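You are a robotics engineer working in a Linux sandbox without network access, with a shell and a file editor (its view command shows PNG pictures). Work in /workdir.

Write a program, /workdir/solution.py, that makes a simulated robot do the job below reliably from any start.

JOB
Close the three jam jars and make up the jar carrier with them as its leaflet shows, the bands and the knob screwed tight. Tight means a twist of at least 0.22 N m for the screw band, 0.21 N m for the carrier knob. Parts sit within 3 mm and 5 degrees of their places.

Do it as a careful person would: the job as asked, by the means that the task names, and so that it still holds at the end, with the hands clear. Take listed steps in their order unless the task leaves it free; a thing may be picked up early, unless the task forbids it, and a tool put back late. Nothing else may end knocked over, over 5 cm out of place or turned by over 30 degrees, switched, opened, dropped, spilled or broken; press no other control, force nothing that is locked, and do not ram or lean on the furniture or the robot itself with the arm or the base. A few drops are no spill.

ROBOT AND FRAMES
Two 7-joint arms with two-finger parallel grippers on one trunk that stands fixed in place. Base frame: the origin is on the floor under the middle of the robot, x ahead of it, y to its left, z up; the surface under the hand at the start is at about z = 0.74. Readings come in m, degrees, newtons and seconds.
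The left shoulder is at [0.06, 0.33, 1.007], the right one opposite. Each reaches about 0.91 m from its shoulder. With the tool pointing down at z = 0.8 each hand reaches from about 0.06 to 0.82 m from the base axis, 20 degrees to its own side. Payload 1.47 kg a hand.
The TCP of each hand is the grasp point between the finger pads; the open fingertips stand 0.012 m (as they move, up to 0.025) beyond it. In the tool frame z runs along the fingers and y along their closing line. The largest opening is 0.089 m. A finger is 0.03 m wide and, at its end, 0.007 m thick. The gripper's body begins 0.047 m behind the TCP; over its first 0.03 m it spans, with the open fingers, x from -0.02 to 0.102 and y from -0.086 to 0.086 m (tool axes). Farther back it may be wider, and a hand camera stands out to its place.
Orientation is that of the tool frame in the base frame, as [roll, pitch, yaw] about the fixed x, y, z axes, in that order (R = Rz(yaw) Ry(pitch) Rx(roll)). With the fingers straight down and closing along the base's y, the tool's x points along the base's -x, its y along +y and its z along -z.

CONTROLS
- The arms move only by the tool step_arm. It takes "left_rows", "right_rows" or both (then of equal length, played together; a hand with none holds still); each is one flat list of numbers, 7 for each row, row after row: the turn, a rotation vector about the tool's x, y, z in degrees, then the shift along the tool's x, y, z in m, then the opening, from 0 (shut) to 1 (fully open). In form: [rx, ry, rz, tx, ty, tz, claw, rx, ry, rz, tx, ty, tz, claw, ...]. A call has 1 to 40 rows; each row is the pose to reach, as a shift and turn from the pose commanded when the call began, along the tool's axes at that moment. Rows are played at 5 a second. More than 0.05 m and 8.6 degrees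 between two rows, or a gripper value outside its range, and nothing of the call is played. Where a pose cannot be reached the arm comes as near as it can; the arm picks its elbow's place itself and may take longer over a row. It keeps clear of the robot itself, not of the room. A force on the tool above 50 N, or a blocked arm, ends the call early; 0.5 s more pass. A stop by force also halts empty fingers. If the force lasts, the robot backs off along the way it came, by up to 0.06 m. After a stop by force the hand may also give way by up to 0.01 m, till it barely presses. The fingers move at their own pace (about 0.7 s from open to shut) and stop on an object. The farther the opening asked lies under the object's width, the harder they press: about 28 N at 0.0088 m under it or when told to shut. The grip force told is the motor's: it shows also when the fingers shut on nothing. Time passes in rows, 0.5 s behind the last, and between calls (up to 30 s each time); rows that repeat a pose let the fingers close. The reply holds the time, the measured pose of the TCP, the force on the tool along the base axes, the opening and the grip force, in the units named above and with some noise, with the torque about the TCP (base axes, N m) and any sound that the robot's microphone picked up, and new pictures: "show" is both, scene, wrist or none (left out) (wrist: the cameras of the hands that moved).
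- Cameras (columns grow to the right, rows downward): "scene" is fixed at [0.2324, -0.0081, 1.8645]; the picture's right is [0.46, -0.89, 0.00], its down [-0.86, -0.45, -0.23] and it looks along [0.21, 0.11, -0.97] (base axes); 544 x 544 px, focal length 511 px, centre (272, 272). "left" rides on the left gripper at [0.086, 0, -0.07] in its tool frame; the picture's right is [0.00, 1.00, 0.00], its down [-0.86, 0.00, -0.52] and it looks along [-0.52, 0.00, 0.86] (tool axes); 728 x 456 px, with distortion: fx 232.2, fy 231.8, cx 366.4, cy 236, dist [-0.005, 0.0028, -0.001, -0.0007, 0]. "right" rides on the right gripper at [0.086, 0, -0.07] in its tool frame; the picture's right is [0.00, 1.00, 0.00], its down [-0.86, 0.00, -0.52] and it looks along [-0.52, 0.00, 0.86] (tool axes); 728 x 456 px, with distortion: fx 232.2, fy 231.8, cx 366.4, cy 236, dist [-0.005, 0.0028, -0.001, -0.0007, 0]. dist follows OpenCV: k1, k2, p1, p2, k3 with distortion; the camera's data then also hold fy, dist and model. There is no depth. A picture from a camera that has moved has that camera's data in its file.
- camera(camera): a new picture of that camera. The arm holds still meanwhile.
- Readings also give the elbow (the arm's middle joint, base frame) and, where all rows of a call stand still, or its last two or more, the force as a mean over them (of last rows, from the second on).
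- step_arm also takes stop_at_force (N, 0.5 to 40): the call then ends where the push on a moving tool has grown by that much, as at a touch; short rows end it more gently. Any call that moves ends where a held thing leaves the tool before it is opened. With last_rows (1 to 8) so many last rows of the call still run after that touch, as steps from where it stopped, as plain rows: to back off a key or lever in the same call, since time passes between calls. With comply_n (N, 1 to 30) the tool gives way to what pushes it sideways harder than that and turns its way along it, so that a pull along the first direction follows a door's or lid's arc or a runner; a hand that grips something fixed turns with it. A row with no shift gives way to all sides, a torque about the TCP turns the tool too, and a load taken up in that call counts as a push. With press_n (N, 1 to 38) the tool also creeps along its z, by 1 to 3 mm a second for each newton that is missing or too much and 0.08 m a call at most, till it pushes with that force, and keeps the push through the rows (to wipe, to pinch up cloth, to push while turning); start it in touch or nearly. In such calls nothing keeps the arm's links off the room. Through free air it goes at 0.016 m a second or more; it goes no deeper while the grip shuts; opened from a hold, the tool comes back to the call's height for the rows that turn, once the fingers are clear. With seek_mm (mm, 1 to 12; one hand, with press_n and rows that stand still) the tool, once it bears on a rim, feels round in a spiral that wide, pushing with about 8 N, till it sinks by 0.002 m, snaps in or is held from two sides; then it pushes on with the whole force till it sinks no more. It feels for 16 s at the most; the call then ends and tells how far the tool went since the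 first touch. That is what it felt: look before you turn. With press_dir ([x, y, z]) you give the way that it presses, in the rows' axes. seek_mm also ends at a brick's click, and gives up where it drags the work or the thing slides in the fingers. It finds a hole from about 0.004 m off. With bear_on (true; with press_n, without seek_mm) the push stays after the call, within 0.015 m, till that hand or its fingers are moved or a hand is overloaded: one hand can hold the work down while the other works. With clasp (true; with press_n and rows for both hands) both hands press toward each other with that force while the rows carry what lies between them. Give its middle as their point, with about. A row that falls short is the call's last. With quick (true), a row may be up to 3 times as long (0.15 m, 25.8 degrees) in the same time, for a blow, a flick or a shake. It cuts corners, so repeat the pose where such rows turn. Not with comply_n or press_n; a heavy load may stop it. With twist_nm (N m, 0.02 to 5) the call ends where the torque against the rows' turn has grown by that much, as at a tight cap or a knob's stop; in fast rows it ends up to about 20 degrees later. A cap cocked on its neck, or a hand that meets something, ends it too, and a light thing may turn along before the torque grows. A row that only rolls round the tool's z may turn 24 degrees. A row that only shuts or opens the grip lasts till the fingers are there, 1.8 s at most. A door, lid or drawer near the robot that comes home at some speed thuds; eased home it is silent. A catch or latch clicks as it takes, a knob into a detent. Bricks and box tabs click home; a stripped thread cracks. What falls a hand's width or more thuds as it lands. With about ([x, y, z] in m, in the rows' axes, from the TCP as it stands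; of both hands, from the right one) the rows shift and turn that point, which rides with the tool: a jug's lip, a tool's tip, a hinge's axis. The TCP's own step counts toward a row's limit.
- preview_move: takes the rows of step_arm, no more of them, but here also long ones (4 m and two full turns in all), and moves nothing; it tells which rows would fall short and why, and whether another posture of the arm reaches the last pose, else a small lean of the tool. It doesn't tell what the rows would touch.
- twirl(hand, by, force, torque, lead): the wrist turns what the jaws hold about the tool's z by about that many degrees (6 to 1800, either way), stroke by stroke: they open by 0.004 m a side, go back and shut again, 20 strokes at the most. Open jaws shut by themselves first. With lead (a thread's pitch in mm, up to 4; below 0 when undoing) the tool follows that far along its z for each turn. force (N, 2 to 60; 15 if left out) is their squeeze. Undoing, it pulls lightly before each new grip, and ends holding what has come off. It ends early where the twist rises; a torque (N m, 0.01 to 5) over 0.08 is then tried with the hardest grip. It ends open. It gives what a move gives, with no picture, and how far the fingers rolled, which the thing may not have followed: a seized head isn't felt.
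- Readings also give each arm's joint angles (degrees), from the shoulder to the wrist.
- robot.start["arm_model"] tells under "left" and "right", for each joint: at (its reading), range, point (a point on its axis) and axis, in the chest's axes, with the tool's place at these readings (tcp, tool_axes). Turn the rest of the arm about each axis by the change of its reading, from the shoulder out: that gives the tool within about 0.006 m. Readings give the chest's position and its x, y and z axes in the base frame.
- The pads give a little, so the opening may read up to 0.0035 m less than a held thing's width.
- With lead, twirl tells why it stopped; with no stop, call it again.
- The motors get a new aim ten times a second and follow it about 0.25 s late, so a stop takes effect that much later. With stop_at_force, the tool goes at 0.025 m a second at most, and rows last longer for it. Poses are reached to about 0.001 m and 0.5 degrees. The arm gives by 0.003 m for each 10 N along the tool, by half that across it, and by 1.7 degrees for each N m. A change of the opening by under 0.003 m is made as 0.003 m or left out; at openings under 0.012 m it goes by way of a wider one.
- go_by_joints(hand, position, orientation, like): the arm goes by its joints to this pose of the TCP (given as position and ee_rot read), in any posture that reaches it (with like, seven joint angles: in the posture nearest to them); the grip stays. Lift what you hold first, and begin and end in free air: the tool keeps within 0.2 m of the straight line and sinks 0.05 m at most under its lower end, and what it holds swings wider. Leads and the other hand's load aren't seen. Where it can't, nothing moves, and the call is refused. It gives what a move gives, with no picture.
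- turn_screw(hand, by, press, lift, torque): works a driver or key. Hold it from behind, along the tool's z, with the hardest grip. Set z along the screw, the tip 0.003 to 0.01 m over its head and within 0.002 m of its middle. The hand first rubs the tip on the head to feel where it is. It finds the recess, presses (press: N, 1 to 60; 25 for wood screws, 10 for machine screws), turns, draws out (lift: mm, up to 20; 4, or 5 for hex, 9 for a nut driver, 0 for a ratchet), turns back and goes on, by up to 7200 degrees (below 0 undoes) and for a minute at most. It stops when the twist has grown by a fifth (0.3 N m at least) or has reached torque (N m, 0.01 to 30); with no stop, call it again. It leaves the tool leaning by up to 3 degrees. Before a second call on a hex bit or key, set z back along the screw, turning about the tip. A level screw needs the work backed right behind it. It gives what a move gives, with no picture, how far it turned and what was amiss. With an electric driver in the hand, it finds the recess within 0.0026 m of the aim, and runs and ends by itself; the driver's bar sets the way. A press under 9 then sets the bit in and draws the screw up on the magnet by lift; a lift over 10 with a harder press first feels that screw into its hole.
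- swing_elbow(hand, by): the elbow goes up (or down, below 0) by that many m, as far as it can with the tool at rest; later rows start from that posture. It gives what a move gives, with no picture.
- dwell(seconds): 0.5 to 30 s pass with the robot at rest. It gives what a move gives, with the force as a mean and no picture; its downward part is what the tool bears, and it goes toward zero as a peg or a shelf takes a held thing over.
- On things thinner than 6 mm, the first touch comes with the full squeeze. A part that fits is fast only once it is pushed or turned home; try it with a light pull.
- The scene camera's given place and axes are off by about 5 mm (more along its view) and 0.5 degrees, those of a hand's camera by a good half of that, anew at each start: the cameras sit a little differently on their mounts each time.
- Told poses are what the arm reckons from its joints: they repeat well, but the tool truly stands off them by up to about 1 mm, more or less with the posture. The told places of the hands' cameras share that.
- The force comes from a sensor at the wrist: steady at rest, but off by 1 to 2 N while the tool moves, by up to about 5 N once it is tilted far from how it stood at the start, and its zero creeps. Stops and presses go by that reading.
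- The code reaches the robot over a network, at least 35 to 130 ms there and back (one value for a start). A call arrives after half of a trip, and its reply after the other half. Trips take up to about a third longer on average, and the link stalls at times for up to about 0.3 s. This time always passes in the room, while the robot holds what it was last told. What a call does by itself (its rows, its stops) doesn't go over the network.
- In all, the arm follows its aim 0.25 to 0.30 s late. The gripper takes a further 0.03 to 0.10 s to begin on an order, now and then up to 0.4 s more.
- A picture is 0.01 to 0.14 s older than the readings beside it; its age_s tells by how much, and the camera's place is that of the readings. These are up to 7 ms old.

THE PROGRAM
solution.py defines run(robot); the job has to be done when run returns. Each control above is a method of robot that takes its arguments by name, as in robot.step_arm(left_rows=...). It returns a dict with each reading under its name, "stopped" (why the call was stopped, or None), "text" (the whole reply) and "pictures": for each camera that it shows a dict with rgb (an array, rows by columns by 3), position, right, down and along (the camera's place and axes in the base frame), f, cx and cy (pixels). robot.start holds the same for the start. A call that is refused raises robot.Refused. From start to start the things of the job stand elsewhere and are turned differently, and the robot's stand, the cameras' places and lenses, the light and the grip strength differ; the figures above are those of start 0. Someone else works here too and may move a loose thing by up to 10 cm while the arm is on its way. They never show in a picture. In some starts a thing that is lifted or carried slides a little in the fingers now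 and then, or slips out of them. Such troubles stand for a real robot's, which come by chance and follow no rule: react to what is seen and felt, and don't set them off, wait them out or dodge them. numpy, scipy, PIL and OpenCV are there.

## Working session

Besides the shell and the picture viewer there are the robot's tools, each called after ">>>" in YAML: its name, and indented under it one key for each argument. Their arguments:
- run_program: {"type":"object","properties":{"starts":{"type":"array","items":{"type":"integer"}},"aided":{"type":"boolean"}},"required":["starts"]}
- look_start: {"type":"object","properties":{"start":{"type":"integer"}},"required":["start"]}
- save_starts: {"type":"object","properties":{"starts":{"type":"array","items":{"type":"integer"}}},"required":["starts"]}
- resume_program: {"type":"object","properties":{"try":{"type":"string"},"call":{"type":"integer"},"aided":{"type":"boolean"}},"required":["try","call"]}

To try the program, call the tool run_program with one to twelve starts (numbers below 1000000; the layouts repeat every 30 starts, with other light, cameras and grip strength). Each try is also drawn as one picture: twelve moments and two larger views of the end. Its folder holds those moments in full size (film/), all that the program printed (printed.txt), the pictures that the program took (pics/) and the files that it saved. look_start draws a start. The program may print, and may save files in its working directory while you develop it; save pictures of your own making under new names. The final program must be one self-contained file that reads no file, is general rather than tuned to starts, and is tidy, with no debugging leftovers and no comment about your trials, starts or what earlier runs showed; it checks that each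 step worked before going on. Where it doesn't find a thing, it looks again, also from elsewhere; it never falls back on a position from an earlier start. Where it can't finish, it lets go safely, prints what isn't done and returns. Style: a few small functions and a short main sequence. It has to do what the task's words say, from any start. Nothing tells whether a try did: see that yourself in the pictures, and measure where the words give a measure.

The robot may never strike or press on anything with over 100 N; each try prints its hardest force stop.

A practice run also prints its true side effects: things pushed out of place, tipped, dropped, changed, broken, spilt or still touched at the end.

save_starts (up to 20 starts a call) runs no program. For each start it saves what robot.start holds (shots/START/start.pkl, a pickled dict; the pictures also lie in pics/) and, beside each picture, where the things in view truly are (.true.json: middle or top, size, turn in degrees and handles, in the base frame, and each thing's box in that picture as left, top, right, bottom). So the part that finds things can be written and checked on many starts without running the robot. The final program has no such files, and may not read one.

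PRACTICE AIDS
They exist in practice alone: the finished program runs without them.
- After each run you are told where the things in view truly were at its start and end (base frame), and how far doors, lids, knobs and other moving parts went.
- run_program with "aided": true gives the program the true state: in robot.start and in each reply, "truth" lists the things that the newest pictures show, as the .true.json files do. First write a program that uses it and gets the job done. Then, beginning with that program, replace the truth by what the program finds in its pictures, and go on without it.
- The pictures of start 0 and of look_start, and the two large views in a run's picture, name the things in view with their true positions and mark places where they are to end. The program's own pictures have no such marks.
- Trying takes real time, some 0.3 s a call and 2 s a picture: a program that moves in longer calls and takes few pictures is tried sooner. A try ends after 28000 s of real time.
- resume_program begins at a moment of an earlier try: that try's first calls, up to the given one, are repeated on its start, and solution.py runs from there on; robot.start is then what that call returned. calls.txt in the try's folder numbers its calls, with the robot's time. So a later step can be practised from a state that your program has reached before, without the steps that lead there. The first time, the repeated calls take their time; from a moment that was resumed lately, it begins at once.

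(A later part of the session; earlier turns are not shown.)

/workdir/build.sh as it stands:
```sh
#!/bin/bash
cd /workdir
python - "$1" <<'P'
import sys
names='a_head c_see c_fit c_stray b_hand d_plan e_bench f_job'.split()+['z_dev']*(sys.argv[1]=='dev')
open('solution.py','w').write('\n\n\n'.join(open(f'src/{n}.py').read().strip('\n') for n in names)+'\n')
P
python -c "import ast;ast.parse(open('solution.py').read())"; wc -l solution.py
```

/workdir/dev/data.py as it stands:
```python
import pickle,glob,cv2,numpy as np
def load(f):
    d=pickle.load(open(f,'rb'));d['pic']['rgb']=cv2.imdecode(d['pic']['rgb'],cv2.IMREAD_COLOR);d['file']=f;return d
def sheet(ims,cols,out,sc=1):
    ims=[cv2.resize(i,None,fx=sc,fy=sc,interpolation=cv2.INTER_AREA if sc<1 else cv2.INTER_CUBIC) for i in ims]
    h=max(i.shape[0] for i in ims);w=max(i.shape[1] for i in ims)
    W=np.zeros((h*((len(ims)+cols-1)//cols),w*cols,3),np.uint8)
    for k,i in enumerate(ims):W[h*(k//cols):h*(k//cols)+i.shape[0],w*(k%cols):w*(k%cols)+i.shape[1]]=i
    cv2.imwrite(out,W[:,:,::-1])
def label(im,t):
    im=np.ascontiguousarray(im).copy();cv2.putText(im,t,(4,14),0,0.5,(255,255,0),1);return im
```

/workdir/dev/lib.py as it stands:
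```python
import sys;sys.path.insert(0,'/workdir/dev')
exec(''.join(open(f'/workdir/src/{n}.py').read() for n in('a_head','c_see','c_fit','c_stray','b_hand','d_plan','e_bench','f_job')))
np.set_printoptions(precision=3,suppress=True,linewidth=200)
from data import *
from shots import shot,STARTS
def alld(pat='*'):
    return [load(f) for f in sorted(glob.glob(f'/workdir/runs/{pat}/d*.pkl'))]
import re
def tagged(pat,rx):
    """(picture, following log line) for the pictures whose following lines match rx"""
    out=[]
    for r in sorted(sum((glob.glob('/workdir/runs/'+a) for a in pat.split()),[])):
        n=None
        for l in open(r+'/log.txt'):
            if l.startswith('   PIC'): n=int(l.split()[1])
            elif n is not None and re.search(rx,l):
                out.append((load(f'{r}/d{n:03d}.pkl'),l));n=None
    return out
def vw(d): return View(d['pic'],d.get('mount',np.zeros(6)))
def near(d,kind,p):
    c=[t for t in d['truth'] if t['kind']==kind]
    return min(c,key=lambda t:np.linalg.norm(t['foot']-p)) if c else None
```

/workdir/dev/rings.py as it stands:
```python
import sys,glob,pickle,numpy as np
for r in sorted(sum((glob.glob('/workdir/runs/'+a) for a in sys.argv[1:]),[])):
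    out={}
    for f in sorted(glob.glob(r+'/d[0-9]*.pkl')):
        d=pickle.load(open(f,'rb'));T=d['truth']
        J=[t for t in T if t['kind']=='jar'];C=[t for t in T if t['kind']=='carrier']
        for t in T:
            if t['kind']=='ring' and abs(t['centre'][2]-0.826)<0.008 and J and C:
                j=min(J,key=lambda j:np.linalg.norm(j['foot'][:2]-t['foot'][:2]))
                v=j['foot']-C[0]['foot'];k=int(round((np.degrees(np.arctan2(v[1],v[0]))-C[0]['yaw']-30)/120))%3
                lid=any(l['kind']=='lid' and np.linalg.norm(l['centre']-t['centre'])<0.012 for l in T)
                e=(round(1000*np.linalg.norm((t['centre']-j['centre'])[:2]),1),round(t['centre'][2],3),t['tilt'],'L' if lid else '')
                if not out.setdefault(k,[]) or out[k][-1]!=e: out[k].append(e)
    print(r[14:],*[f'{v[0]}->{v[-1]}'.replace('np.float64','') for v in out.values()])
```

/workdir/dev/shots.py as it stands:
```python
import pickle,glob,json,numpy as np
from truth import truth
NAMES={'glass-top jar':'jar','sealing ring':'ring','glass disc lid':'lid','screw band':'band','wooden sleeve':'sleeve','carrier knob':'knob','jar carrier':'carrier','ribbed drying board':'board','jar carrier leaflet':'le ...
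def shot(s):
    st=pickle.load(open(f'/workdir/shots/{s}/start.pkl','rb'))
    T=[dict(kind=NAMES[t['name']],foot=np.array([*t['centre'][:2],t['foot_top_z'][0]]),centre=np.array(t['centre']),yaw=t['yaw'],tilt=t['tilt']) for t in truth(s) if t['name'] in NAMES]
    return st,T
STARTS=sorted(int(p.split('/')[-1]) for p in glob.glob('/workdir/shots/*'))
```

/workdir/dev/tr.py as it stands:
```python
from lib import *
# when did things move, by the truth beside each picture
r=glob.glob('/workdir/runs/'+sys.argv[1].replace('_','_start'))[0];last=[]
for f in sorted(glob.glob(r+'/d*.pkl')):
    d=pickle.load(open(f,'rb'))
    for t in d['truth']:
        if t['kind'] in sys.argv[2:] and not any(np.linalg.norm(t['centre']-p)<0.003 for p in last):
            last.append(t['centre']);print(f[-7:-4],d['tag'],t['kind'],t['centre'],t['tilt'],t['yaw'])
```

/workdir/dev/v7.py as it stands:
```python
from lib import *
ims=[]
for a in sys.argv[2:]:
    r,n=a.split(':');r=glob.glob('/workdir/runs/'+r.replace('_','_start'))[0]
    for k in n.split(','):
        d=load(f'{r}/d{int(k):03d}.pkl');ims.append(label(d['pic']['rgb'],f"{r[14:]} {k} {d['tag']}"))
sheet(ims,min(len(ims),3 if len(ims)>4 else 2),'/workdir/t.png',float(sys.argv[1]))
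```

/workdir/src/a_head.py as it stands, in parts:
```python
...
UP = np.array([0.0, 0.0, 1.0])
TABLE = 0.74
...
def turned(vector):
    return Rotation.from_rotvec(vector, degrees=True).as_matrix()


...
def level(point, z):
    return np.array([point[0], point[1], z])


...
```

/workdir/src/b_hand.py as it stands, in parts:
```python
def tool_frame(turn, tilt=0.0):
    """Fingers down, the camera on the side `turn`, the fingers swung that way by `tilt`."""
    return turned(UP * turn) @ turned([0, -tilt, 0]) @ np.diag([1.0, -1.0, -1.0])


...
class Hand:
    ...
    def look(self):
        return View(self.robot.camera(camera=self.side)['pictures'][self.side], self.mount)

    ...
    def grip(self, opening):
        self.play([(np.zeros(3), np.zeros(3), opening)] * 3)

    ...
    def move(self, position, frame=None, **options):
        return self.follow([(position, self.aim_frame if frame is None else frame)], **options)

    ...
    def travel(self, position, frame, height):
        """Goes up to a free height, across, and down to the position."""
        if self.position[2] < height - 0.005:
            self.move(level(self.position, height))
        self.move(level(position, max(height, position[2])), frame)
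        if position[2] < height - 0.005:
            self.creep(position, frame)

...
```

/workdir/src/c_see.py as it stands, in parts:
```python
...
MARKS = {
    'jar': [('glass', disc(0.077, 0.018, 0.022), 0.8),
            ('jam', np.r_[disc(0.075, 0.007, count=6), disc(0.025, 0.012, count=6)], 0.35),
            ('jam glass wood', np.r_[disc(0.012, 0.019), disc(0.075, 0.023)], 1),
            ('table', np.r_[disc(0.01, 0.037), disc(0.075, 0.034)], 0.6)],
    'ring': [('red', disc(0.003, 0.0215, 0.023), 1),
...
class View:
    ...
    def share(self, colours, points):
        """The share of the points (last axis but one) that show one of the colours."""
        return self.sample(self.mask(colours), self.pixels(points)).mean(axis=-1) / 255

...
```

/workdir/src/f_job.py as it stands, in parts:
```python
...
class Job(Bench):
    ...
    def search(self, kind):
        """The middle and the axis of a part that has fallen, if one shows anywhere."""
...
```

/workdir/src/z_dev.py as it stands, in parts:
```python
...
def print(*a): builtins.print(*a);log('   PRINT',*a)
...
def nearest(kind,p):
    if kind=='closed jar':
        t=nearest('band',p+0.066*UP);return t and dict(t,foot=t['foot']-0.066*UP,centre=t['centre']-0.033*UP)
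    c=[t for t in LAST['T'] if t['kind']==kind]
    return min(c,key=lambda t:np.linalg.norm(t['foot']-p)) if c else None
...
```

```bash
cd /workdir && ls runs | tail -12; ls runs/046_start123; wc runs/046_start123/printed.txt; python dev/rep.py '046_start123' | cut -c1-220 | head -50
```

```text
044_start60
044_start66
044_start72
045_start126
046_start120
046_start121
046_start122
046_start123
046_start124
046_start127
046_start128
046_start72
calls.txt
d000.pkl
d001.pkl
d002.pkl
d003.pkl
d004.pkl
d005.pkl
d006.pkl
d007.pkl
d008.pkl
d009.pkl
d010.pkl
d011.pkl
d012.pkl
d013.pkl
d014.pkl
d015.pkl
d016.pkl
d017.pkl
d018.pkl
d019.pkl
d020.pkl
d021.pkl
d022.pkl
d023.pkl
d024.pkl
d025.pkl
d026.pkl
d027.pkl
d028.pkl
d029.pkl
d030.pkl
d031.pkl
d032.pkl
d033.pkl
d034.pkl
d035.pkl
d036.pkl
d037.pkl
d038.pkl
d039.pkl
d040.pkl
d041.pkl
d042.pkl
d043.pkl
d044.pkl
d045.pkl
d046.pkl
d047.pkl
d048.pkl
d049.pkl
d050.pkl
d051.pkl
d052.pkl
d053.pkl
d054.pkl
d055.pkl
d056.pkl
d057.pkl
d058.pkl
d059.pkl
d060.pkl
d061.pkl
d062.pkl
d063.pkl
d064.pkl
d065.pkl
d066.pkl
d067.pkl
d068.pkl
d069.pkl
d070.pkl
d071.pkl
d072.pkl
d073.pkl
d074.pkl
d075.pkl
d076.pkl
d077.pkl
d078.pkl
d079.pkl
d080.pkl
d081.pkl
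d082.pkl
d083.pkl
d084.pkl
d085.pkl
d086.pkl
d087.pkl
d088.pkl
d089.pkl
d090.pkl
d091.pkl
d092.pkl
d093.pkl
d094.pkl
d095.pkl
d096.pkl
d097.pkl
d098.pkl
d099.pkl
d100.pkl
d101.pkl
d102.pkl
d103.pkl
d104.pkl
d105.pkl
d106.pkl
d107.pkl
d108.pkl
d109.pkl
d110.pkl
d111.pkl
d112.pkl
d113.pkl
d114.pkl
d115.pkl
d116.pkl
d117.pkl
d118.pkl
d119.pkl
d120.pkl
d121.pkl
d122.pkl
d123.pkl
d124.pkl
d125.pkl
d126.pkl
d127.pkl
d128.pkl
d129.pkl
d130.pkl
d131.pkl
d132.pkl
d133.pkl
d134.pkl
d135.pkl
d136.pkl
d137.pkl
d138.pkl
d139.pkl
d140.pkl
d141.pkl
d142.pkl
d143.pkl
d144.pkl
d145.pkl
d146.pkl
d147.pkl
d148.pkl
d149.pkl
d150.pkl
d151.pkl
d152.pkl
d153.pkl
d154.pkl
d155.pkl
d156.pkl
d157.pkl
d158.pkl
d159.pkl
d160.pkl
d161.pkl
d162.pkl
d163.pkl
d164.pkl
d165.pkl
d166.pkl
d167.pkl
d168.pkl
d169.pkl
d170.pkl
d171.pkl
d172.pkl
d173.pkl
d174.pkl
d175.pkl
d176.pkl
d177.pkl
d178.pkl
d179.pkl
d180.pkl
d181.pkl
d182.pkl
d183.pkl
d184.pkl
d185.pkl
d186.pkl
d187.pkl
d188.pkl
d189.pkl
d190.pkl
d191.pkl
d192.pkl
d193.pkl
d194.pkl
d195.pkl
d196.pkl
d197.pkl
d198.pkl
d199.pkl
d200.pkl
d201.pkl
d202.pkl
d203.pkl
d204.pkl
d205.pkl
d206.pkl
d207.pkl
d208.pkl
d209.pkl
d210.pkl
d211.pkl
d212.pkl
d213.pkl
d214.pkl
d215.pkl
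d216.pkl
d217.pkl
d218.pkl
d219.pkl
d220.pkl
d221.pkl
d222.pkl
d223.pkl
d224.pkl
d225.pkl
d226.pkl
d227.pkl
d228.pkl
d229.pkl
d230.pkl
d231.pkl
d232.pkl
d233.pkl
d234.pkl
d235.pkl
d236.pkl
d237.pkl
d238.pkl
d239.pkl
d240.pkl
d241.pkl
d242.pkl
film
film.png
log.txt
pics
printed.txt
solution.py
 10 143 679 runs/046_start123/printed.txt
== 046_start123 928
   89.4  LOC jar take<fit<insist None share 0.02 moved None ERR None 0
   89.4  PRINT Looking again: the jar is no longer where it stood
   279.4  HOLD ring grasp<take 0.002 [ 0.4 -0.5 -3.1 2.9] share 0.30 TRUE (([0.8, 0.6, 0. ]), 15)
   287.2  HOLD ring review_hold<bring 0.002 [-2. -0.4 2.7 2.6] share 0.33 TRUE (([1.3, 0.3, 0.1]), 15)
   287.2  HOLD ring review_hold<bring 0.012 [-3.6 -0. 3.2 1.2] share 0.42 TRUE (([1.3, 0.3, 0.1]), 15)
   287.2  PRINT Looking again: the ring lies askew in the fingers
   338.7  LOC ring <lambda><look_at_seat<fit None share 0.52 moved None ERR None 0
   356.8 l carry<bring<put_on [0.5302, 0.3948, 0.7805] [180.0, 0.1, 4.9]  ...  w 0.0 q 25 8 stopped in row 5 (left hand): the held thing left the tool; the commanded pose is now the measured one STOP=e commanded pose is 
   358.2  PRINT Looking again: the ring slipped out of the fingers
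   392.9  LOC ring <lambda><look_at_seat<fit None share 0.51 moved None ERR None 0
   522.9 r carry<bring<put_on [0.6066, -0.1533, 0.7801] [179.9, 0.0, -24. ...  w 0.0 q 50 70 stopped in row 21 (right hand): the held thing left the tool; the commanded pose is now the measured one STOP=e commanded pose 
   524.3  PRINT Looking again: the ring slipped out of the fingers
   610.7  LOC ring <lambda><look_at_seat<fit None share 0.56 moved None ERR None 0
   635.9  STRAY ring near [0.61 0.08 0.834] fit [0.6136 0.0424 0.799 ] [-0.61 -0.72 0.33] tilt 71 misfit 0.71 TRUE (([ 1.6, -77.6, -25. ]), 0)
   671.1  STRAY ring near [0.68 0.05 0.778] fit [0.6936 0.0793 0.7675] [ 0.89 -0.07 0.45] tilt 63 misfit 0.80 TRUE (([-11.4, 9.3, -56.5]), 0)
   710.3  STRAY ring near [0.62 0.14 0.75] fit [0.6072 0.1086 0.7525] [-0.48 0.8 0.36] tilt 69 misfit 0.78 TRUE (([ -4.8, -11.4, -71.5]), 0)
   710.3  PRINT Looking again: no ring can be taken as it stands
   799.6  LOC ring <lambda><look_at_seat<fit None share 0.53 moved None ERR None 0
   825.0  STRAY ring near [0.61 0.08 0.834] fit [0.6132 0.1115 0.7557] [-0.58 0.75 0.32] tilt 71 misfit 0.73 TRUE (([ 1.2, -8.5, -68.3]), 0)
   868.3  STRAY ring near [0.36 0.23 0.75] fit [0.3958 0.1995 0.8699] [ 0.17 -0.33 0.93] tilt 22 misfit 0.91 TRUE (([-216.2, 79.5, 45.9]), 0)
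   901.8  STRAY ring near [0.69 0.04 0.806] fit [0.7073 0.0736 0.7591] [ 0.69 -0.45 0.56] tilt 56 misfit 0.76 TRUE (([ 2.3, 3.6, -64.9]), 0)
   901.8  PRINT Looking again: no ring can be taken as it stands
   991.6  LOC ring <lambda><look_at_seat<fit None share 0.51 moved None ERR None 0
   1017.2  STRAY ring near [0.61 0.08 0.834] fit [0.6129 0.0422 0.7996] [-0.6 -0.73 0.31] tilt 72 misfit 0.72 TRUE (([ 0.9, -77.8, -24.4]), 0)
   1049.9  STRAY ring near [0.69 0.04 0.806] fit [0.6994 0.0755 0.7438] [0.87 0.36 0.33] tilt 71 misfit 0.74 TRUE (([ -5.6, 5.5, -80.2]), 0)
   1093.0  STRAY ring near [0.36 0.23 0.75] fit [0.3963 0.2001 0.8678] [ 0.08 -0.39 0.92] tilt 24 misfit 0.91 TRUE (([-215.7, 80.1, 43.8]), 0)
   1093.0  PRINT Looking again: no ring can be taken as it stands
   1180.3  LOC ring <lambda><look_at_seat<fit None share 0.52 moved None ERR None 0
   1205.7  STRAY ring near [0.61 0.08 0.834] fit [0.6133 0.0424 0.7978] [-0.54 -0.76 0.37] tilt 68 misfit 0.71 TRUE (([ 1.3, -77.6, -26.2]), 0)
   1240.7  STRAY ring near [0.7 0.05 0.778] fit [0.6716 0.0653 0.7803] [0.47 0.82 0.31] tilt 72 misfit 0.81 TRUE (([-33.4, -4.7, -43.7]), 0)
   1284.4  STRAY ring near [0.36 0.23 0.75] fit [0.3971 0.2036 0.8596] [-0.23 -0.64 0.73] tilt 43 misfit 0.93 TRUE (([-214.9, 83.6, 35.6]), 0)
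   1284.4  PRINT Looking again: no ring can be taken as it stands
   1373.8  LOC ring <lambda><look_at_seat<fit None share 0.56 moved None ERR None 0
   1399.3  STRAY ring near [0.61 0.07 0.834] fit [0.6143 0.0411 0.7904] [-0.72 -0.64 0.26] tilt 75 misfit 0.73 TRUE (([ 2.3, -78.9, -33.6]), 0)
   1434.3  STRAY ring near [0.7 0.06 0.778] fit [0.6613 0.0642 0.8405] [ 0.45 -0.86 0.25] tilt 75 misfit 0.80 TRUE (([-43.7, -5.8, 16.5]), 0)
   1477.9  STRAY ring near [0.36 0.23 0.75] fit [0.396 0.1998 0.8696] [ 0.15 -0.34 0.93] tilt 22 misfit 0.90 TRUE (([-216. , 79.8, 45.6]), 0)
   1477.9  PRINT Looking again: no ring can be taken as it stands
   1567.0  LOC ring <lambda><look_at_seat<fit None share 0.52 moved None ERR None 0
   1598.7  STRAY ring near [0.62 0.1 0.778] fit [0.6251 0.0631 0.8367] [-0.6 -0.63 0.49] tilt 61 misfit 0.75 TRUE (([ 13.1, -56.9, 12.7]), 0)
   1631.8  STRAY ring near [0.69 0.04 0.806] fit [0.6951 0.0779 0.7676] [ 0.9 -0.04 0.43] tilt 64 misfit 0.76 TRUE (([ -9.9, 7.9, -56.4]), 0)
   1674.8  STRAY ring near [0.36 0.23 0.75] fit [0.3962 0.199 0.8674] [ 0.1 -0.39 0.92] tilt 24 misfit 0.92 TRUE (([-215.8, 79. , 43.4]), 0)
   1674.8  PRINT Stopping, as no ring can be taken as it stands. Not done: 1 x ring to put in place, 3 x lid to put in place, 3 x band to put in place, 1 x sleeve to put in place, 
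   twists [] loc err p50/p95 [0.8 1.3]
```

```bash
cd /workdir && awk '/^50[0-9]\./{p=1} /^54[0-9]\./{p=0} p' runs/046_start123/log.txt | cut -c1-200 | head -50; cd dev; python tr.py 046_123 ring | head -40
```

```text
500.7 r move<travel<take [0.4769, -0.2996, 0.951] [179.8, 0.3, -83.8] F [0.2, 0.0, 0.6] T 0.01 w 0.0219 q 53 77 
505.5 r move<creep<travel [0.477, -0.3004, 0.8581] [-179.9, 0.1, -83.8] F [0.2, 0.1, 0.7] T 0.02 w 0.0219 q 58 87 
   PIC 78 take<fit
   LOC ring spot<take<fit [ 0.4933 -0.2982  0.754 ] share 0.93 moved [-0.1 -0.3] ERR [ 0.3 -0.2 -0. ] 0
509.0 r move<creep<settle [0.4744, -0.3001, 0.7981] [-179.9, 0.0, -84.2] F [0.1, 0.1, 0.6] T 0.02 w 0.0219 q 54 102 
   PIC 79 take<fit
   LOC ring take<fit<insist [ 0.4931 -0.2987  0.754 ] share 0.58 moved [-0.2 -0.5] ERR [ 0.1 -0.7 -0. ] 0
510.9 r move<take<fit [0.4747, -0.3005, 0.7776] [-179.8, 0.0, -84.3] F [1.0, -0.2, 2.3] T 0.01 w 0.0219 q 50 106 
512.4 r grip<straddle_rib<take [0.474, -0.2998, 0.7785] [-179.7, 0.1, -84.2] F [1.0, 0.1, 3.4] T 0.01 w 0.0108 q 50 106 
513.7 r move<creep<settle [0.4824, -0.2991, 0.7784] [179.9, 0.0, -84.0] F [0.1, 0.1, 0.6] T 0.02 w 0.0108 q 49 107 
515.1 r grip<straddle_rib<take [0.4819, -0.2997, 0.7782] [179.9, 0.0, -84.0] F [0.2, 0.0, 0.6] T 0.02 w 0.0159 q 49 106 
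516.3 r move<straddle_rib<take [0.4817, -0.2986, 0.7727] [179.9, 0.0, -84.0] F [0.2, 0.0, 0.7] T 0.02 w 0.0159 q 48 108 
517.7 r grip<grasp<take [0.4817, -0.2987, 0.7727] [179.9, 0.0, -84.0] F [0.2, 0.1, 0.7] T 0.02 w 0.0105 q 48 108 
   PIC 80 grasp<take
   HOLD ring grasp<take 0.002 [-0.4 -0.7  1.8  0.6] share 0.74 TRUE (array([-0.4, -0.3, -0. ]), 0)
522.9 r carry<bring<put_on [0.6066, -0.1533, 0.7801] [179.9, 0.0, -24.9] F [0.5, -0.2, 0.5] T 0.02 w 0.0 q 50 70 stopped in row 21 (right hand): the held thing left the tool; the commanded pose is now
524.3 r grip<let_go<check_hold [0.6066, -0.1533, 0.78] [179.9, 0.0, -24.9] F [0.1, -0.1, 0.6] T 0.02 w 0.0168 q 50 70 
   PRINT Looking again: the ring slipped out of the fingers
526.5 r move<park<survey [0.6061, -0.1529, 0.9998] [179.9, -0.1, -24.9] F [0.2, -0.1, 0.5] T 0.01 w 0.0168 q 62 61 
529.6 r swing_to<park<survey [0.2797, -0.5803, 1.0503] [-179.9, 0.1, 0.0] F [0.2, -0.1, 0.6] T 0.01 w 0.0168 q -1 -48 
531.6 l move<travel<survey [0.3805, 0.4492, 1.0798] [180.0, -20.2, 0.2] F [0.1, -0.1, -0.1] T 0.0 w 0.0888 q 8 -35 
   PIC 81 survey<insist
534.9 l move<travel<survey [0.6403, 0.3599, 1.0799] [-179.6, -20.1, -0.4] F [-0.2, 0.0, -0.1] T -0.01 w 0.0888 q 32 -2 
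   PIC 82 survey<insist
537.8 l move<travel<survey [0.4994, 0.0597, 1.0794] [-179.7, -20.0, -0.1] F [0.2, -0.2, 0.0] T 0.0 w 0.0888 q 55 33 
   PIC 83 survey<insist
000 survey<make_up ring [ 0.483 -0.132  0.756] 0 -84.0
000 survey<make_up ring [ 0.492 -0.213  0.756] 0 -84.0
000 survey<make_up ring [ 0.5   -0.295  0.756] 0 -84.0
045 grasp<take ring [ 0.494 -0.131  0.756] 15 -80.0
045 grasp<take ring [ 0.488 -0.215  0.756] 0 -83.0
046 bring<put_on ring [0.535 0.157 0.847] 15 -86.0
047 survey<insist ring [0.5   0.429 0.742] 0 17.0
069 bring<put_on ring [0.642 0.213 0.847] 0 -51.0
070 put_on<fit ring [0.61  0.121 0.889] 0 -81.0
071 check_seated<fit ring [0.612 0.12  0.824] 0 -82.0
074 grasp<take ring [ 0.493 -0.298  0.756] 0 -84.0
075 bring<put_on ring [ 0.622 -0.07   0.853] 0 -33.0
076 put_on<fit ring [0.705 0.07  0.894] 0 -14.0
077 check_seated<fit ring [0.705 0.07  0.824] 0 -14.0
081 survey<insist ring [ 0.28  -0.563  1.055] 67 -1.0
084 survey<insist ring [ 0.373 -0.393  1.097] 55 2.0
085 survey<insist ring [ 0.633 -0.304  1.098] 58 4.0
086 survey<insist ring [ 0.497 -0.007  1.093] 69 16.0
087 survey<insist ring [ 0.282 -0.527  1.063] 59 14.0
091 survey<insist ring [ 0.498 -0.246  1.093] 69 16.0
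092 survey<insist ring [ 0.337 -0.097  1.092] 69 16.0
093 survey<insist ring [ 0.678 -0.046  1.092] 69 16.0
111 survey<insist ring [ 0.378 -0.396  1.093] 68 16.0
112 survey<insist ring [ 0.637 -0.306  1.093] 69 16.0
```

```bash
cd /workdir && awk '/^26[0-9]\./{p=1} /^30[0-9]\./{p=0} p' runs/046_start123/log.txt | cut -c1-160 | head -40
```

```text
260.3 l grip<straddle_rib<take [0.4644, -0.1332, 0.7765] [-179.8, 0.0, -84.1] F [0.1, 0.0, 0.1] T -0.01 w 0.0108 q 29 -20 
261.6 l move<creep<settle [0.4721, -0.133, 0.7789] [-179.8, 0.0, -84.1] F [-0.1, -0.4, 2.4] T -0.01 w 0.0108 q 29 -20 
263.0 l grip<straddle_rib<take [0.4734, -0.1322, 0.779] [-180.0, 0.2, -84.0] F [0.6, -0.1, 2.7] T 0.0 w 0.0159 q 29 -21 
263.9 l move<straddle_rib<take [0.4731, -0.1323, 0.779] [-180.0, 0.2, -84.0] F [-0.1, -0.4, 1.3] T -0.03 w 0.0156 q 29 -21 stopped in row 2 (left hand): the for
265.3 l grip<straddle_rib<take [0.4732, -0.1323, 0.779] [-180.0, 0.2, -84.0] F [0.1, 0.1, 0.0] T -0.02 w 0.0108 q 29 -21 
266.5 l move<creep<settle [0.4708, -0.1328, 0.7791] [-179.8, 0.1, -84.0] F [1.2, 0.1, 2.2] T -0.03 w 0.0108 q 29 -20 
267.8 l move<creep<settle [0.4705, -0.1327, 0.7791] [-179.8, 0.1, -84.0] F [1.1, 0.0, 4.0] T -0.03 w 0.0108 q 29 -20 
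269.1 l grip<straddle_rib<take [0.4707, -0.1327, 0.7792] [180.0, -0.1, -84.0] F [0.2, 1.2, 4.8] T 0.01 w 0.0156 q 29 -20 
270.2 l move<straddle_rib<take [0.47, -0.1326, 0.7788] [-179.8, -0.1, -84.0] F [-0.5, 0.2, 1.3] T 0.0 w 0.0156 q 29 -20 stopped in row 2 (left hand): the force 
271.6 l grip<straddle_rib<take [0.4704, -0.1327, 0.7789] [-179.9, -0.2, -84.0] F [0.3, 0.1, 0.3] T -0.01 w 0.0108 q 29 -20 
272.8 l move<creep<settle [0.4754, -0.1327, 0.7789] [-179.9, -0.1, -84.0] F [-0.7, 0.0, 2.4] T -0.01 w 0.0108 q 29 -21 
274.0 l move<creep<settle [0.4754, -0.1327, 0.7789] [-179.9, -0.1, -84.0] F [-0.9, 0.8, 4.4] T -0.01 w 0.0108 q 29 -21 
275.2 l move<creep<settle [0.4754, -0.1327, 0.7789] [-179.9, -0.1, -84.0] F [-0.9, 0.6, 4.2] T -0.01 w 0.0108 q 29 -21 
277.0 l grip<straddle_rib<take [0.4754, -0.1325, 0.7791] [-179.9, -0.1, -84.0] F [0.2, 0.3, 0.4] T -0.01 w 0.0159 q 29 -21 
278.0 l move<straddle_rib<take [0.4755, -0.1328, 0.7791] [-179.9, -0.1, -84.0] F [0.1, 0.1, 0.8] T -0.01 w 0.0159 q 29 -21 stopped in row 2 (left hand): the for
279.4 l grip<grasp<take [0.4755, -0.1328, 0.779] [-179.9, -0.1, -84.0] F [0.0, 0.0, 0.0] T -0.01 w 0.0111 q 29 -21 
   PIC 45 grasp<take
   HOLD ring grasp<take 0.002 [ 0.4 -0.5 -3.1  2.9] share 0.30 TRUE (array([0.8, 0.6, 0. ]), 15)
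287.2 l carry<bring<put_on [0.5162, 0.1572, 0.8701] [-180.0, 0.2, -89.1] F [0.1, -0.2, 0.2] T -0.01 w 0.0111 q 35 -61 
   PIC 46 bring<put_on
   HOLD ring review_hold<bring 0.002 [-2.  -0.4  2.7  2.6] share 0.33 TRUE (array([1.3, 0.3, 0.1]), 15)
   HOLD ring review_hold<bring 0.012 [-3.6 -0.   3.2  1.2] share 0.42 TRUE (array([1.3, 0.3, 0.1]), 15)
   PRINT Looking again: the ring lies askew in the fingers
296.0 l carry<set_down<empty_hands [0.5072, 0.399, 0.8193] [179.9, 0.0, 8.4] F [-0.2, 0.1, 0.0] T -0.01 w 0.0108 q 12 2 
297.4 l carry<set_down<empty_hands [0.5038, 0.4111, 0.82] [179.9, 0.0, 10.1] F [0.1, 0.0, 0.2] T -0.02 w 0.0108 q 12 2 
```

```bash
cd /workdir/dev && python v7.py 0.9 046_123:80,84,85,87; grep -n -E "^ *[0-9]+" ../runs/046_start123/calls.txt | awk '{print}' | grep -E " 52[0-9]\.| 51[0-9]\." | cut -c1-160 | head -20; head -3 ../runs/046_start123/calls.txt | cut -c1-200
```

```text
251:251 510.9 s step_arm
252:252 512.4 s step_arm
253:253 513.7 s step_arm
254:254 515.1 s step_arm
255:255 516.3 s step_arm
256:256 517.7 s step_arm
257:257 517.8 s camera
258:258 522.9 s step_arm
259:259 524.3 s step_arm
260:260 526.5 s step_arm
261:261 529.6 s go_by_joints
1 1.2 s step_arm
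2 4.5 s go_by_joints
3 10.8 s step_arm
```

View /workdir/t.png

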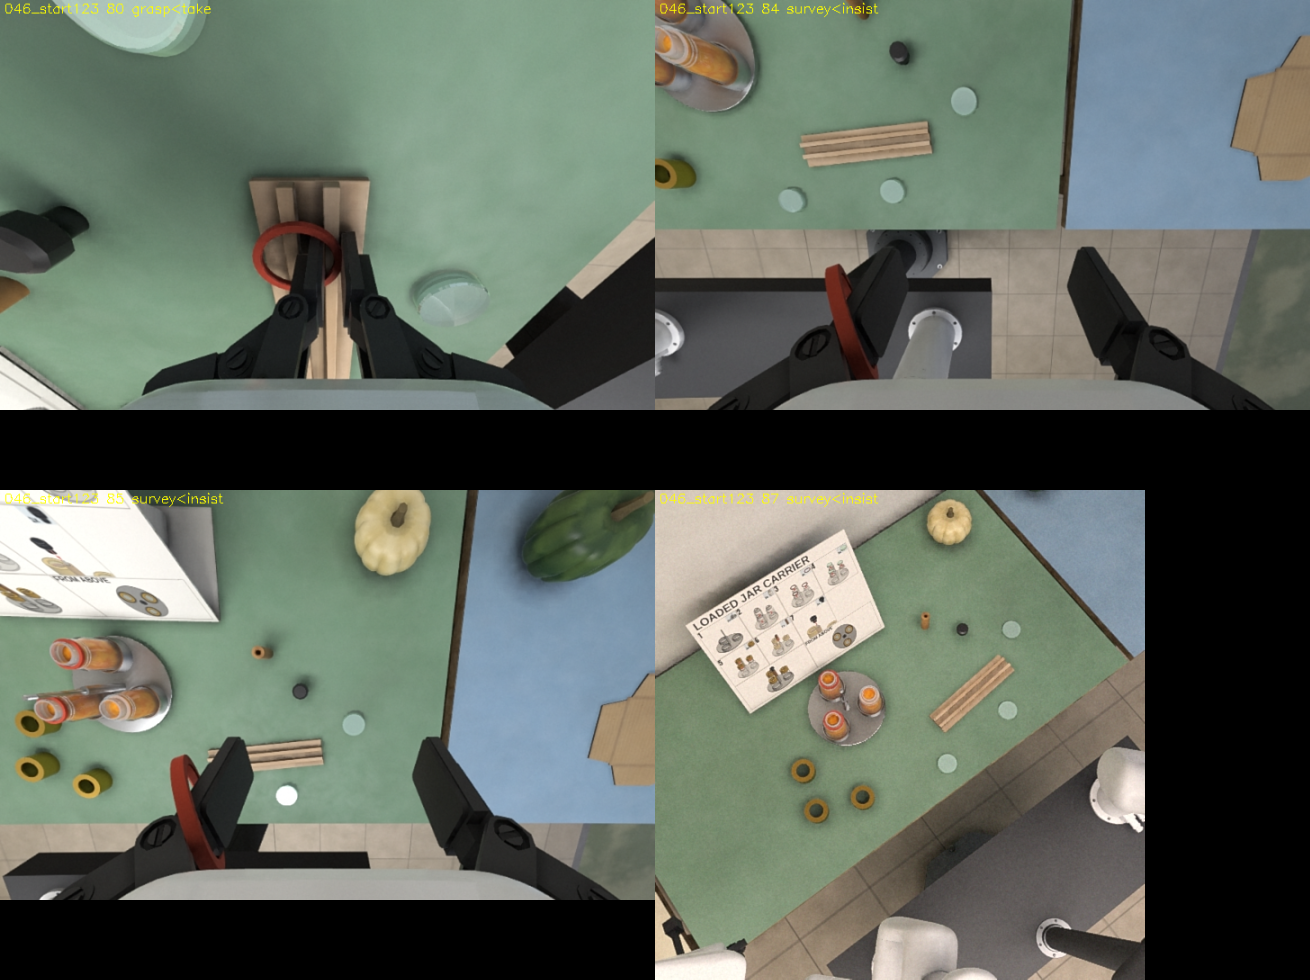

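```bash
cd /workdir && cat dev/rg.sh; for r in runs/046*; do echo $r; grep -h -E "move<take<fit" $r/log.txt | awk '$6+0<0.785 && $6+0>0.77' | grep "w 0.02" | cut -c1-125; done; grep -c "ring slipped" runs/04[0-6]*/printed.txt | grep -v ":0"; grep -c "ring slipped" runs/0[0-3]*/printed.txt | grep -v ":0" | tr '\n' ' '
```

```text
for r in runs/$1; do grep -E 'move<straddle|HOLD ring.* 0.002 |PRINT|SHORT ring|LOC ring.*check_seated|grip<grasp|left the tool|STRAY|GRIP' $r/log.txt | awk '/straddle/{f=1} f' | grep -v '<bring 0' | sed -E 's/array//g; s/ +/ /g; s/\[-?1[78][0-9.]+, [^]]*\]//; s/ q [-0-9]+ [-0-9]+//; s/straddle_rib/sr/; s/stopped in.*STOP.*/STOP/' | cut -c1-135 | head -48; echo; done
runs/046_start120
222.2 l move<take<fit [0.4673, -0.1552, 0.7787] [-180.0, -0.3, -76.3] F [0.1, 0.3, 0.6] T 0.01 w 0.0216 q 39 -7 stopped in ro
275.1 l move<take<fit [0.488, -0.2339, 0.7783] [179.9, 0.2, -75.9] F [0.2, 0.1, 0.5] T 0.01 w 0.0223 q 34 -12 stopped in row 
326.1 r move<take<fit [0.5116, -0.313, 0.7788] [180.0, -0.1, -76.0] F [0.3, -0.3, -0.1] T 0.01 w 0.0216 q 41 96 stopped in ro
runs/046_start121
243.2 l move<take<fit [0.5328, -0.0883, 0.7778] [-179.9, 0.0, -95.9] F [0.8, 0.0, 1.7] T 0.0 w 0.0223 q 38 -35 
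363.4 l move<take<fit [0.5257, -0.1702, 0.7782] [-179.9, 0.0, -96.0] F [0.2, 0.1, 2.5] T 0.0 w 0.0216 q 43 -31 
410.8 r move<take<fit [0.5568, -0.2559, 0.779] [-179.9, 0.1, 83.9] F [-0.2, 0.9, 0.8] T 0.0 w 0.022 q 22 -65 stopped in row 3
runs/046_start122
225.1 r move<take<fit [0.6069, -0.239, 0.7789] [179.8, 0.0, 96.2] F [1.1, -0.4, 2.3] T 0.0 w 0.0216 q 22 -75 
282.4 l move<take<fit [0.5637, -0.1611, 0.7765] [-179.9, 0.1, -84.2] F [-0.5, 0.4, 0.0] T 0.0 w 0.0223 q 38 -26 
333.0 r move<take<fit [0.5808, -0.3252, 0.7784] [-180.0, 0.0, -84.0] F [0.3, 0.0, -0.1] T 0.0 w 0.0216 q 33 102 stopped in ro
runs/046_start123
258.9 l move<take<fit [0.4644, -0.1332, 0.7765] [-179.8, 0.0, -84.1] F [0.2, 0.1, 0.0] T -0.01 w 0.0225 q 29 -20 
455.1 l move<take<fit [0.4694, -0.2159, 0.7784] [-179.8, -0.1, -84.0] F [0.3, 0.1, 0.6] T 0.0 w 0.0219 q 44 -13 stopped in ro
510.9 r move<take<fit [0.4747, -0.3005, 0.7776] [-179.8, 0.0, -84.3] F [1.0, -0.2, 2.3] T 0.01 w 0.0219 q 50 106 
runs/046_start124
410.7 r move<take<fit [0.5818, -0.2093, 0.7789] [-180.0, 0.1, 96.0] F [-0.6, -0.5, 0.5] T 0.01 w 0.022 q 23 -71 stopped in ro
461.6 r move<take<fit [0.5512, -0.2959, 0.7788] [180.0, 0.3, -83.9] F [-1.0, -0.6, 0.6] T 0.01 w 0.0216 q -9 83 stopped in ro
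runs/046_start127
220.6 r move<take<fit [0.4466, -0.1603, 0.7786] [179.9, 0.1, 91.8] F [-0.2, 0.3, 0.9] T 0.0 w 0.022 q 28 -59 stopped in row 3
267.0 r move<take<fit [0.4469, -0.2423, 0.7788] [-180.0, 0.1, 92.3] F [0.0, 0.2, 0.6] T 0.0 w 0.0215 q 15 -76 stopped in row 
313.3 r move<take<fit [0.4091, -0.3261, 0.7785] [-179.9, 0.0, -88.0] F [0.4, 0.1, 0.6] T 0.0 w 0.0215 q -7 89 stopped in row 
runs/046_start128
227.5 r move<take<fit [0.504, -0.3008, 0.7794] [179.9, 0.0, 83.9] F [-0.5, -0.2, 1.1] T -0.01 w 0.022 q 19 -73 stopped in row
278.7 r move<take<fit [0.4765, -0.2151, 0.7787] [-180.0, -0.3, -96.0] F [0.2, -0.1, 0.2] T -0.01 w 0.0216 q 0 112 stopped in 
334.6 l move<take<fit [0.4812, -0.1327, 0.7774] [-179.6, -0.3, -96.0] F [0.8, 0.0, 1.7] T -0.03 w 0.0223 q 40 -27 
runs/046_start72
226.6 l move<take<fit [0.4135, -0.1007, 0.7781] [-179.9, 0.0, -79.9] F [-0.8, 0.1, 1.0] T 0.0 w 0.0217 q 25 -16 stopped in ro
278.2 l move<take<fit [0.4286, -0.1805, 0.7778] [-179.9, 0.1, -80.1] F [0.0, -0.3, 0.3] T 0.01 w 0.0224 q 22 -14 stopped in r
334.1 r move<take<fit [0.4777, -0.2547, 0.7788] [179.9, 0.1, 99.9] F [0.1, -0.1, 0.8] T 0.0 w 0.0217 q 19 -84 stopped in row 
runs/040_start126/printed.txt:2
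runs/045_start126/printed.txt:1
runs/046_start123/printed.txt:2
runs/020_start39/printed.txt:1 runs/021_start45/printed.txt:1 runs/021_start48/printed.txt:1 runs/021_start60/printed.txt:1 runs/027_start60/printed.txt:1 runs/027_start61/printed.txt:1 runs/028_start47/printed.txt:1 runs/028_start48/printed.txt:1 runs/028_start60/printed.txt:3 runs/029_start64/printed.txt:1 runs/029_start66/printed.txt:2 runs/029_start72/printed.txt:1 runs/029_start74/printed.txt:1 runs/030_start72/printed.txt:1 runs/032_start66/printed.txt:1 runs/039_start103/printed.txt:2 runs/039_start105/printed.txt:1 runs/039_start106/printed.txt:2 runs/039_start126/printed.txt:3 
```

```bash
cd /workdir && python dev/rep.py '046_start128' | cut -c1-200 | head -40;  python dev/rep.py '046_start121' | cut -c1-200 | head -20
```

```text
== 046_start128 1237
   1100.2  LOC closed jar <lambda><check_seated<fit None share 0.48 moved None ERR None 0
   1100.2  PRINT Looking again: the closed jar does not sit in its place
   1216.2  LOC closed jar <lambda><check_seated<fit None share 0.48 moved None ERR None 0
   1216.2  PRINT Looking again: the closed jar does not sit in its place
   1338.2  LOC closed jar <lambda><check_seated<fit None share 0.48 moved None ERR None 0
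   1338.2  PRINT Looking again: the closed jar does not sit in its place
   1454.6  LOC closed jar <lambda><check_seated<fit None share 0.45 moved None ERR None 0
   1454.6  PRINT Looking again: the closed jar does not sit in its place
   1571.2  LOC closed jar <lambda><check_seated<fit None share 0.47 moved None ERR None 0
   1571.2  PRINT Looking again: the closed jar does not sit in its place
   1922.7  HEIGHT knob [0.5489 0.0278 0.8767] share 0.69 [0.551 0.028 0.875]
   1922.7  PRINT The carrier is made up; the bands and the knob are tight.
   twists [0.51, 0.45, 0.44, 0.71, 0.47, 0.74, 0.47, 0.73, 0.41] loc err p50/p95 [0.7 1.3]
== 046_start121 878
   204.6  SHORT jar 16.4
   222.8  SEEK [ -0.7 -0.3 -16.5]
   253.9  HOLD ring review_hold<bring 0.002 [-0.3 -0.3 -4.4 0.3] share 0.84 TRUE (([-0.4, -0.6, -5.1]), 0)
   253.9  HOLD ring review_hold<bring 0.012 [-0.3 -0.3 -4.4 0.3] share 0.84 TRUE (([-0.4, -0.6, -5.1]), 0)
   262.5  HOLD ring review_hold<put_on 0.002 [-0.9 -0.1 -3.6 -4.8] share 0.49 TRUE (([ 1. , 0.4, -7.6]), 0)
   262.5  HOLD ring review_hold<put_on 0.012 [ 0.5 0.3 -6.7 -0. ] share 0.84 TRUE (([ 1. , 0.4, -7.6]), 0)
   270.9  LOC ring <lambda><check_seated<fit None share 0.38 moved None ERR None 14
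   270.9  PRINT Looking again: the ring does not sit in its place
   349.0  LOC ring <lambda><look_at_seat<fit [0.5897 0.1383 0.822 ] share 0.53 moved [-3.6 0.6] ERR [-3.3 2.3 2. ] 14
   1417.7  HEIGHT knob [0.56 0.086 0.8765] share 0.70 [0.561 0.086 0.875]
   1417.7  PRINT The carrier is made up; the bands and the knob are tight.
   twists [0.42, 0.46, 0.42, 0.41] loc err p50/p95 [0.5 1.1]
```

```bash
cd /workdir && for k in "closed jar" jar ring lid band sleeve knob; do echo -n "$k: "; cat runs/0[34]*/log.txt | grep -E "^   LOC $k <lambda><check_seated" | sed -E 's/.*share ([0-9.]+).*/\1/' | sort -n | awk '{a[NR]=$1} END{print NR, a[1],a[2],a[3],a[4],a[5],a[6],a[7],a[8],a[int(NR*0.1)],a[int(NR/2)]}'; done; grep -n -B1 "LOC closed jar <lambda><check_seated<fit None" runs/046_start128/log.txt | grep PIC;  grep -n -B1 "LOC ring <lambda>" runs/046_start121/log.txt | grep PIC; python dev/rings.py '046_start121'
```

```text
closed jar: 107 0.45 0.47 0.48 0.48 0.48 0.56 0.57 0.59 0.60 0.73
jar: 138 0.64 0.70 0.72 0.72 0.73 0.74 0.74 0.76 0.78 0.88
ring: 137 0.38 0.41 0.53 0.55 0.58 0.58 0.59 0.59 0.63 0.71
lid: 102 0.37 0.39 0.42 0.42 0.43 0.43 0.43 0.48 0.49 0.61
band: 204 0.56 0.60 0.63 0.64 0.64 0.65 0.65 0.65 0.68 0.76
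sleeve: 34 0.56 0.56 0.56 0.57 0.59 0.59 0.59 0.60 0.56 0.66
knob: 68 0.56 0.56 0.56 0.58 0.59 0.59 0.59 0.61 0.59 0.67
731-   PIC 114 check_seated<fit
808-   PIC 129 check_seated<fit
889-   PIC 144 check_seated<fit
966-   PIC 159 check_seated<fit
1045-   PIC 174 check_seated<fit
174-   PIC 39 check_seated<fit
212-   PIC 54 look_at_seat<fit
249-   PIC 60 check_seated<fit
286-   PIC 66 check_seated<fit
046_start121 ((2.0), (0.83), 14, '')->((1.4), (0.824), 0, 'L') ((0.0), (0.824), 0, '')->((1.0), (0.824), 0, 'L') ((0.0), (0.824), 0, '')->((0.0), (0.824), 0, 'L')
```

```bash
cd /workdir/dev && python v7.py 0.9 046_128:114,129 046_121:39,54
```

```text
(no output)
```

View /workdir/t.png

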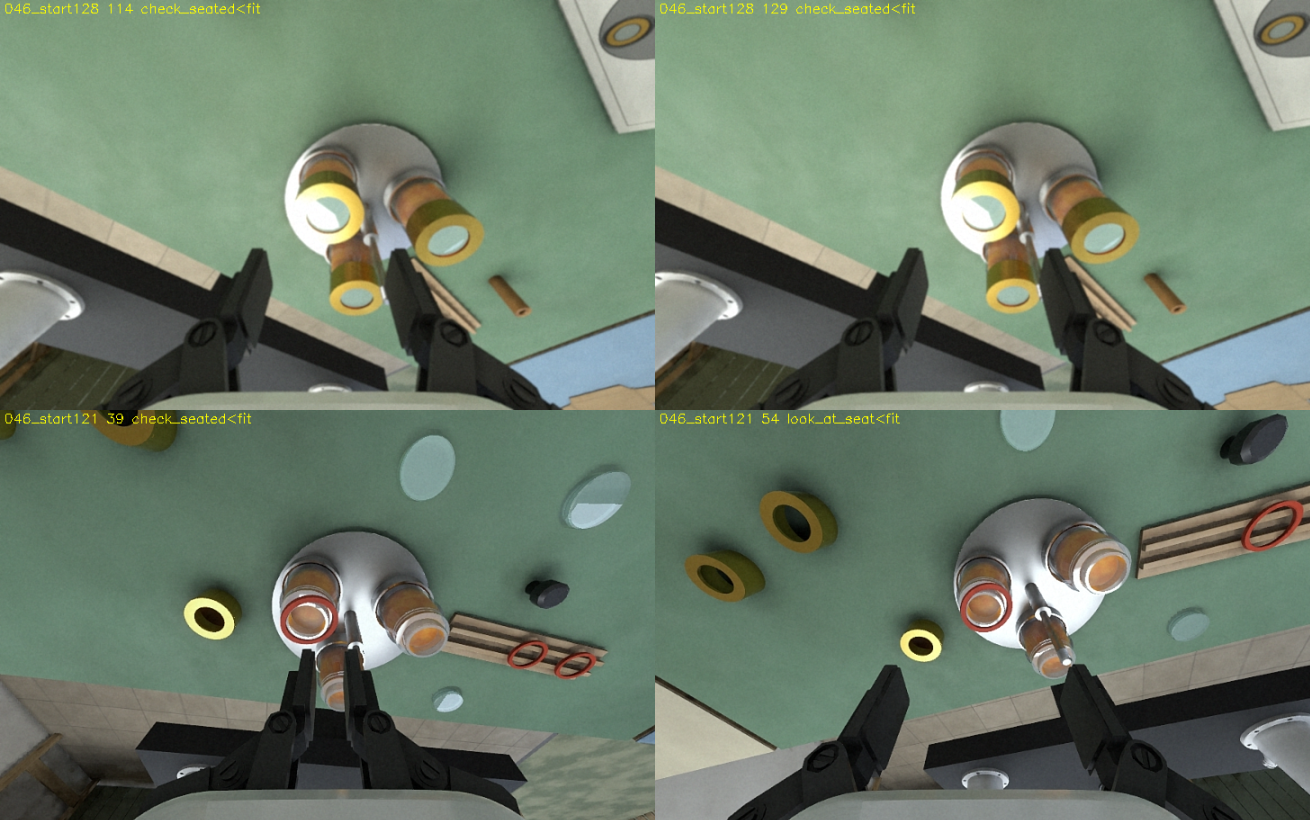

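```bash
cd /workdir && cat exp.sh; cat dev/lib.py | head -50; cat exp/setup.py | head -40; ls exp
```

```text
#!/bin/bash
# builds solution.py from the sources, the logger and an experiment that defines trial(job)
cd /workdir; ./build.sh dev >/dev/null
cat >> solution.py <<'F'
def make_up(self): trial(self)
Job.make_up=make_up
F
cat $1 >> solution.py; python -c "import ast;ast.parse(open('solution.py').read())"
import sys;sys.path.insert(0,'/workdir/dev')
exec(''.join(open(f'/workdir/src/{n}.py').read() for n in('a_head','c_see','c_fit','c_stray','b_hand','d_plan','e_bench','f_job')))
np.set_printoptions(precision=3,suppress=True,linewidth=200)
from data import *
from shots import shot,STARTS
def alld(pat='*'):
    return [load(f) for f in sorted(glob.glob(f'/workdir/runs/{pat}/d*.pkl'))]
import re
def tagged(pat,rx):
    """(picture, following log line) for the pictures whose following lines match rx"""
    out=[]
    for r in sorted(sum((glob.glob('/workdir/runs/'+a) for a in pat.split()),[])):
        n=None
        for l in open(r+'/log.txt'):
            if l.startswith('   PIC'): n=int(l.split()[1])
            elif n is not None and re.search(rx,l):
                out.append((load(f'{r}/d{n:03d}.pkl'),l));n=None
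    return out
def vw(d): return View(d['pic'],d.get('mount',np.zeros(6)))
def near(d,kind,p):
    c=[t for t in d['truth'] if t['kind']==kind]
    return min(c,key=lambda t:np.linalg.norm(t['foot']-p)) if c else None
def setup(job):
    for h in job.hands: h.park()
    job.robot.camera(camera='scene');T=LAST['T']
    c=[t for t in T if t['kind']=='carrier'][0]
    car=Thing('carrier',level(c['foot'],TABLE),c['yaw']+30)
    Z={'jar':0.748,'ring':0.822,'lid':0.826,'band':0.817}
    for k,p in enumerate(pockets(car)):
        st=[Thing(n,level(t['foot'],z)) for n,z in Z.items() for t in T if t['kind']==n and apart(t['foot'],p)<0.004 and abs(t['foot'][2]-z)<0.004 and min(t['tilt'],180-t['tilt'])<4]
        if any(t.kind=='band' for t in st): st=[Thing('closed jar',level(st[0].foot,0.748))];done=list(Z)
        else: done=list(Z)[:1+list(Z).index(st[-1].kind)] if st else []
        job.stacks[k]=st
        for n in done: job.wanted[n]-=1
    job.survey()
    job.carrier.yaw=car.yaw;job.carrier.foot=car.foot
    job.calibrate()
    print('setup',job.wanted)

def again(job,kind,at):
    job.rescue(kind)
    if job.missing(kind): return print('NOT RESCUED')
    parts=[t for t in job.loose if t.kind==kind]
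    new=[t for t in parts if not any(apart(t.foot,p)<0.01 for p in LAST['old'])]
    keep=job.loose;job.loose=[t for t in keep if t.kind!=kind]+new[:1]
    plan=job.plan(kind,at,[],kind=='ring');job.loose=keep
    job.take(plan);job.set_down(plan.hand,job.free_spots([plan.hand])[0][0]);print('took it')
def stage(job,kind,at,tilt=0,roll=0,turn=None):
    plan=job.plan(kind,level(at,TABLE+0.16),[],kind=='ring')
    job.take(plan);h=plan.hand;LAST['old']=[t.foot for t in job.loose]
    turn=job.turn_at(h,level(at,TABLE+0.16),[]) if turn is None else turn
    with suppress(Trouble):
        job.carry(h,at,turn)
        if tilt or roll: h.move(h.position,tool_frame(turn,tilt)@turned([roll,0,0]))
    h.let_go(kind);h.grip(h.opening+0.006);h.move(h.position+0.05*UP)
    job.survey()
    job.insist(again,job,kind,level(at,TABLE+0.16))
    return not job.missing(kind)
drop1.py
drop2.py
r1.py
rib1.py
ring1.py
setup.py
table1.py
table2.py
```

```bash
cd /workdir && cat > dev/cj.py <<'E'
from lib import *
o=[]
for d,l in tagged('0[34]*','LOC closed jar <lambda><check_seated'):
    t=near(d,'band',d['position']-0.1*UP)
    foot=level(t['foot'],0.748);v=vw(d)
    c,p,_=MARKS['closed jar'][0]
    o.append((round(float(v.share(c,foot+p)),2),round(float(v.share(c,foot+p+[0.0015,0,0])),2),re.search('share (\S+)',l)[1]))
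print(sorted(o)[:15]);print(sorted(o,key=lambda a:a[2])[:8])
E
cd dev && python cj.py 2>&1 | tail -3; cd ..
cat > exp/shed1.py <<'E'
def where(h,tag):
    h.look();t=nearest('ring',h.position)
    print(tag,((t['centre']-h.position)@h.frame*1000).round(1),t['centre'],t['tilt'])
    return np.linalg.norm(t['centre']-h.position)<0.07 and t['centre'][2]>0.75
def trial(job):
    h=job.hands[1];h.opening=0.017
    p=np.array([0.6066,-0.1533,TABLE+0.08])
    h.travel(p,tool_frame(-25),TABLE+0.25)
    where(h,'arrive')
    for o in (0.0887,0.0,0.04):
        h.grip(o);where(h,f'grip {o}')
    for roll in (30,45,60):
        h.move(p+0.02*UP,tool_frame(-25)@turned([roll,0,0]));where(h,f'roll {roll}')
        h.move(p,tool_frame(-25))
        if not where(h,'back'): break
E
./exp.sh exp/shed1.py
```

```text
  o.append((round(float(v.share(c,foot+p)),2),round(float(v.share(c,foot+p+[0.0015,0,0])),2),re.search('share (\S+)',l)[1]))
[(1.0, 0.96, '0.65'), (1.0, 1.0, '0.45'), (1.0, 1.0, '0.47'), (1.0, 1.0, '0.48'), (1.0, 1.0, '0.48'), (1.0, 1.0, '0.48'), (1.0, 1.0, '0.56'), (1.0, 1.0, '0.57'), (1.0, 1.0, '0.59'), (1.0, 1.0, '0.59'), (1.0, 1.0, '0.60'), (1.0, 1.0, '0.60'), (1.0, 1.0, '0.63'), (1.0, 1.0, '0.64'), (1.0, 1.0, '0.64')]
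[(1.0, 1.0, '0.45'), (1.0, 1.0, '0.47'), (1.0, 1.0, '0.48'), (1.0, 1.0, '0.48'), (1.0, 1.0, '0.48'), (1.0, 1.0, '0.56'), (1.0, 1.0, '0.57'), (1.0, 1.0, '0.59')]
```

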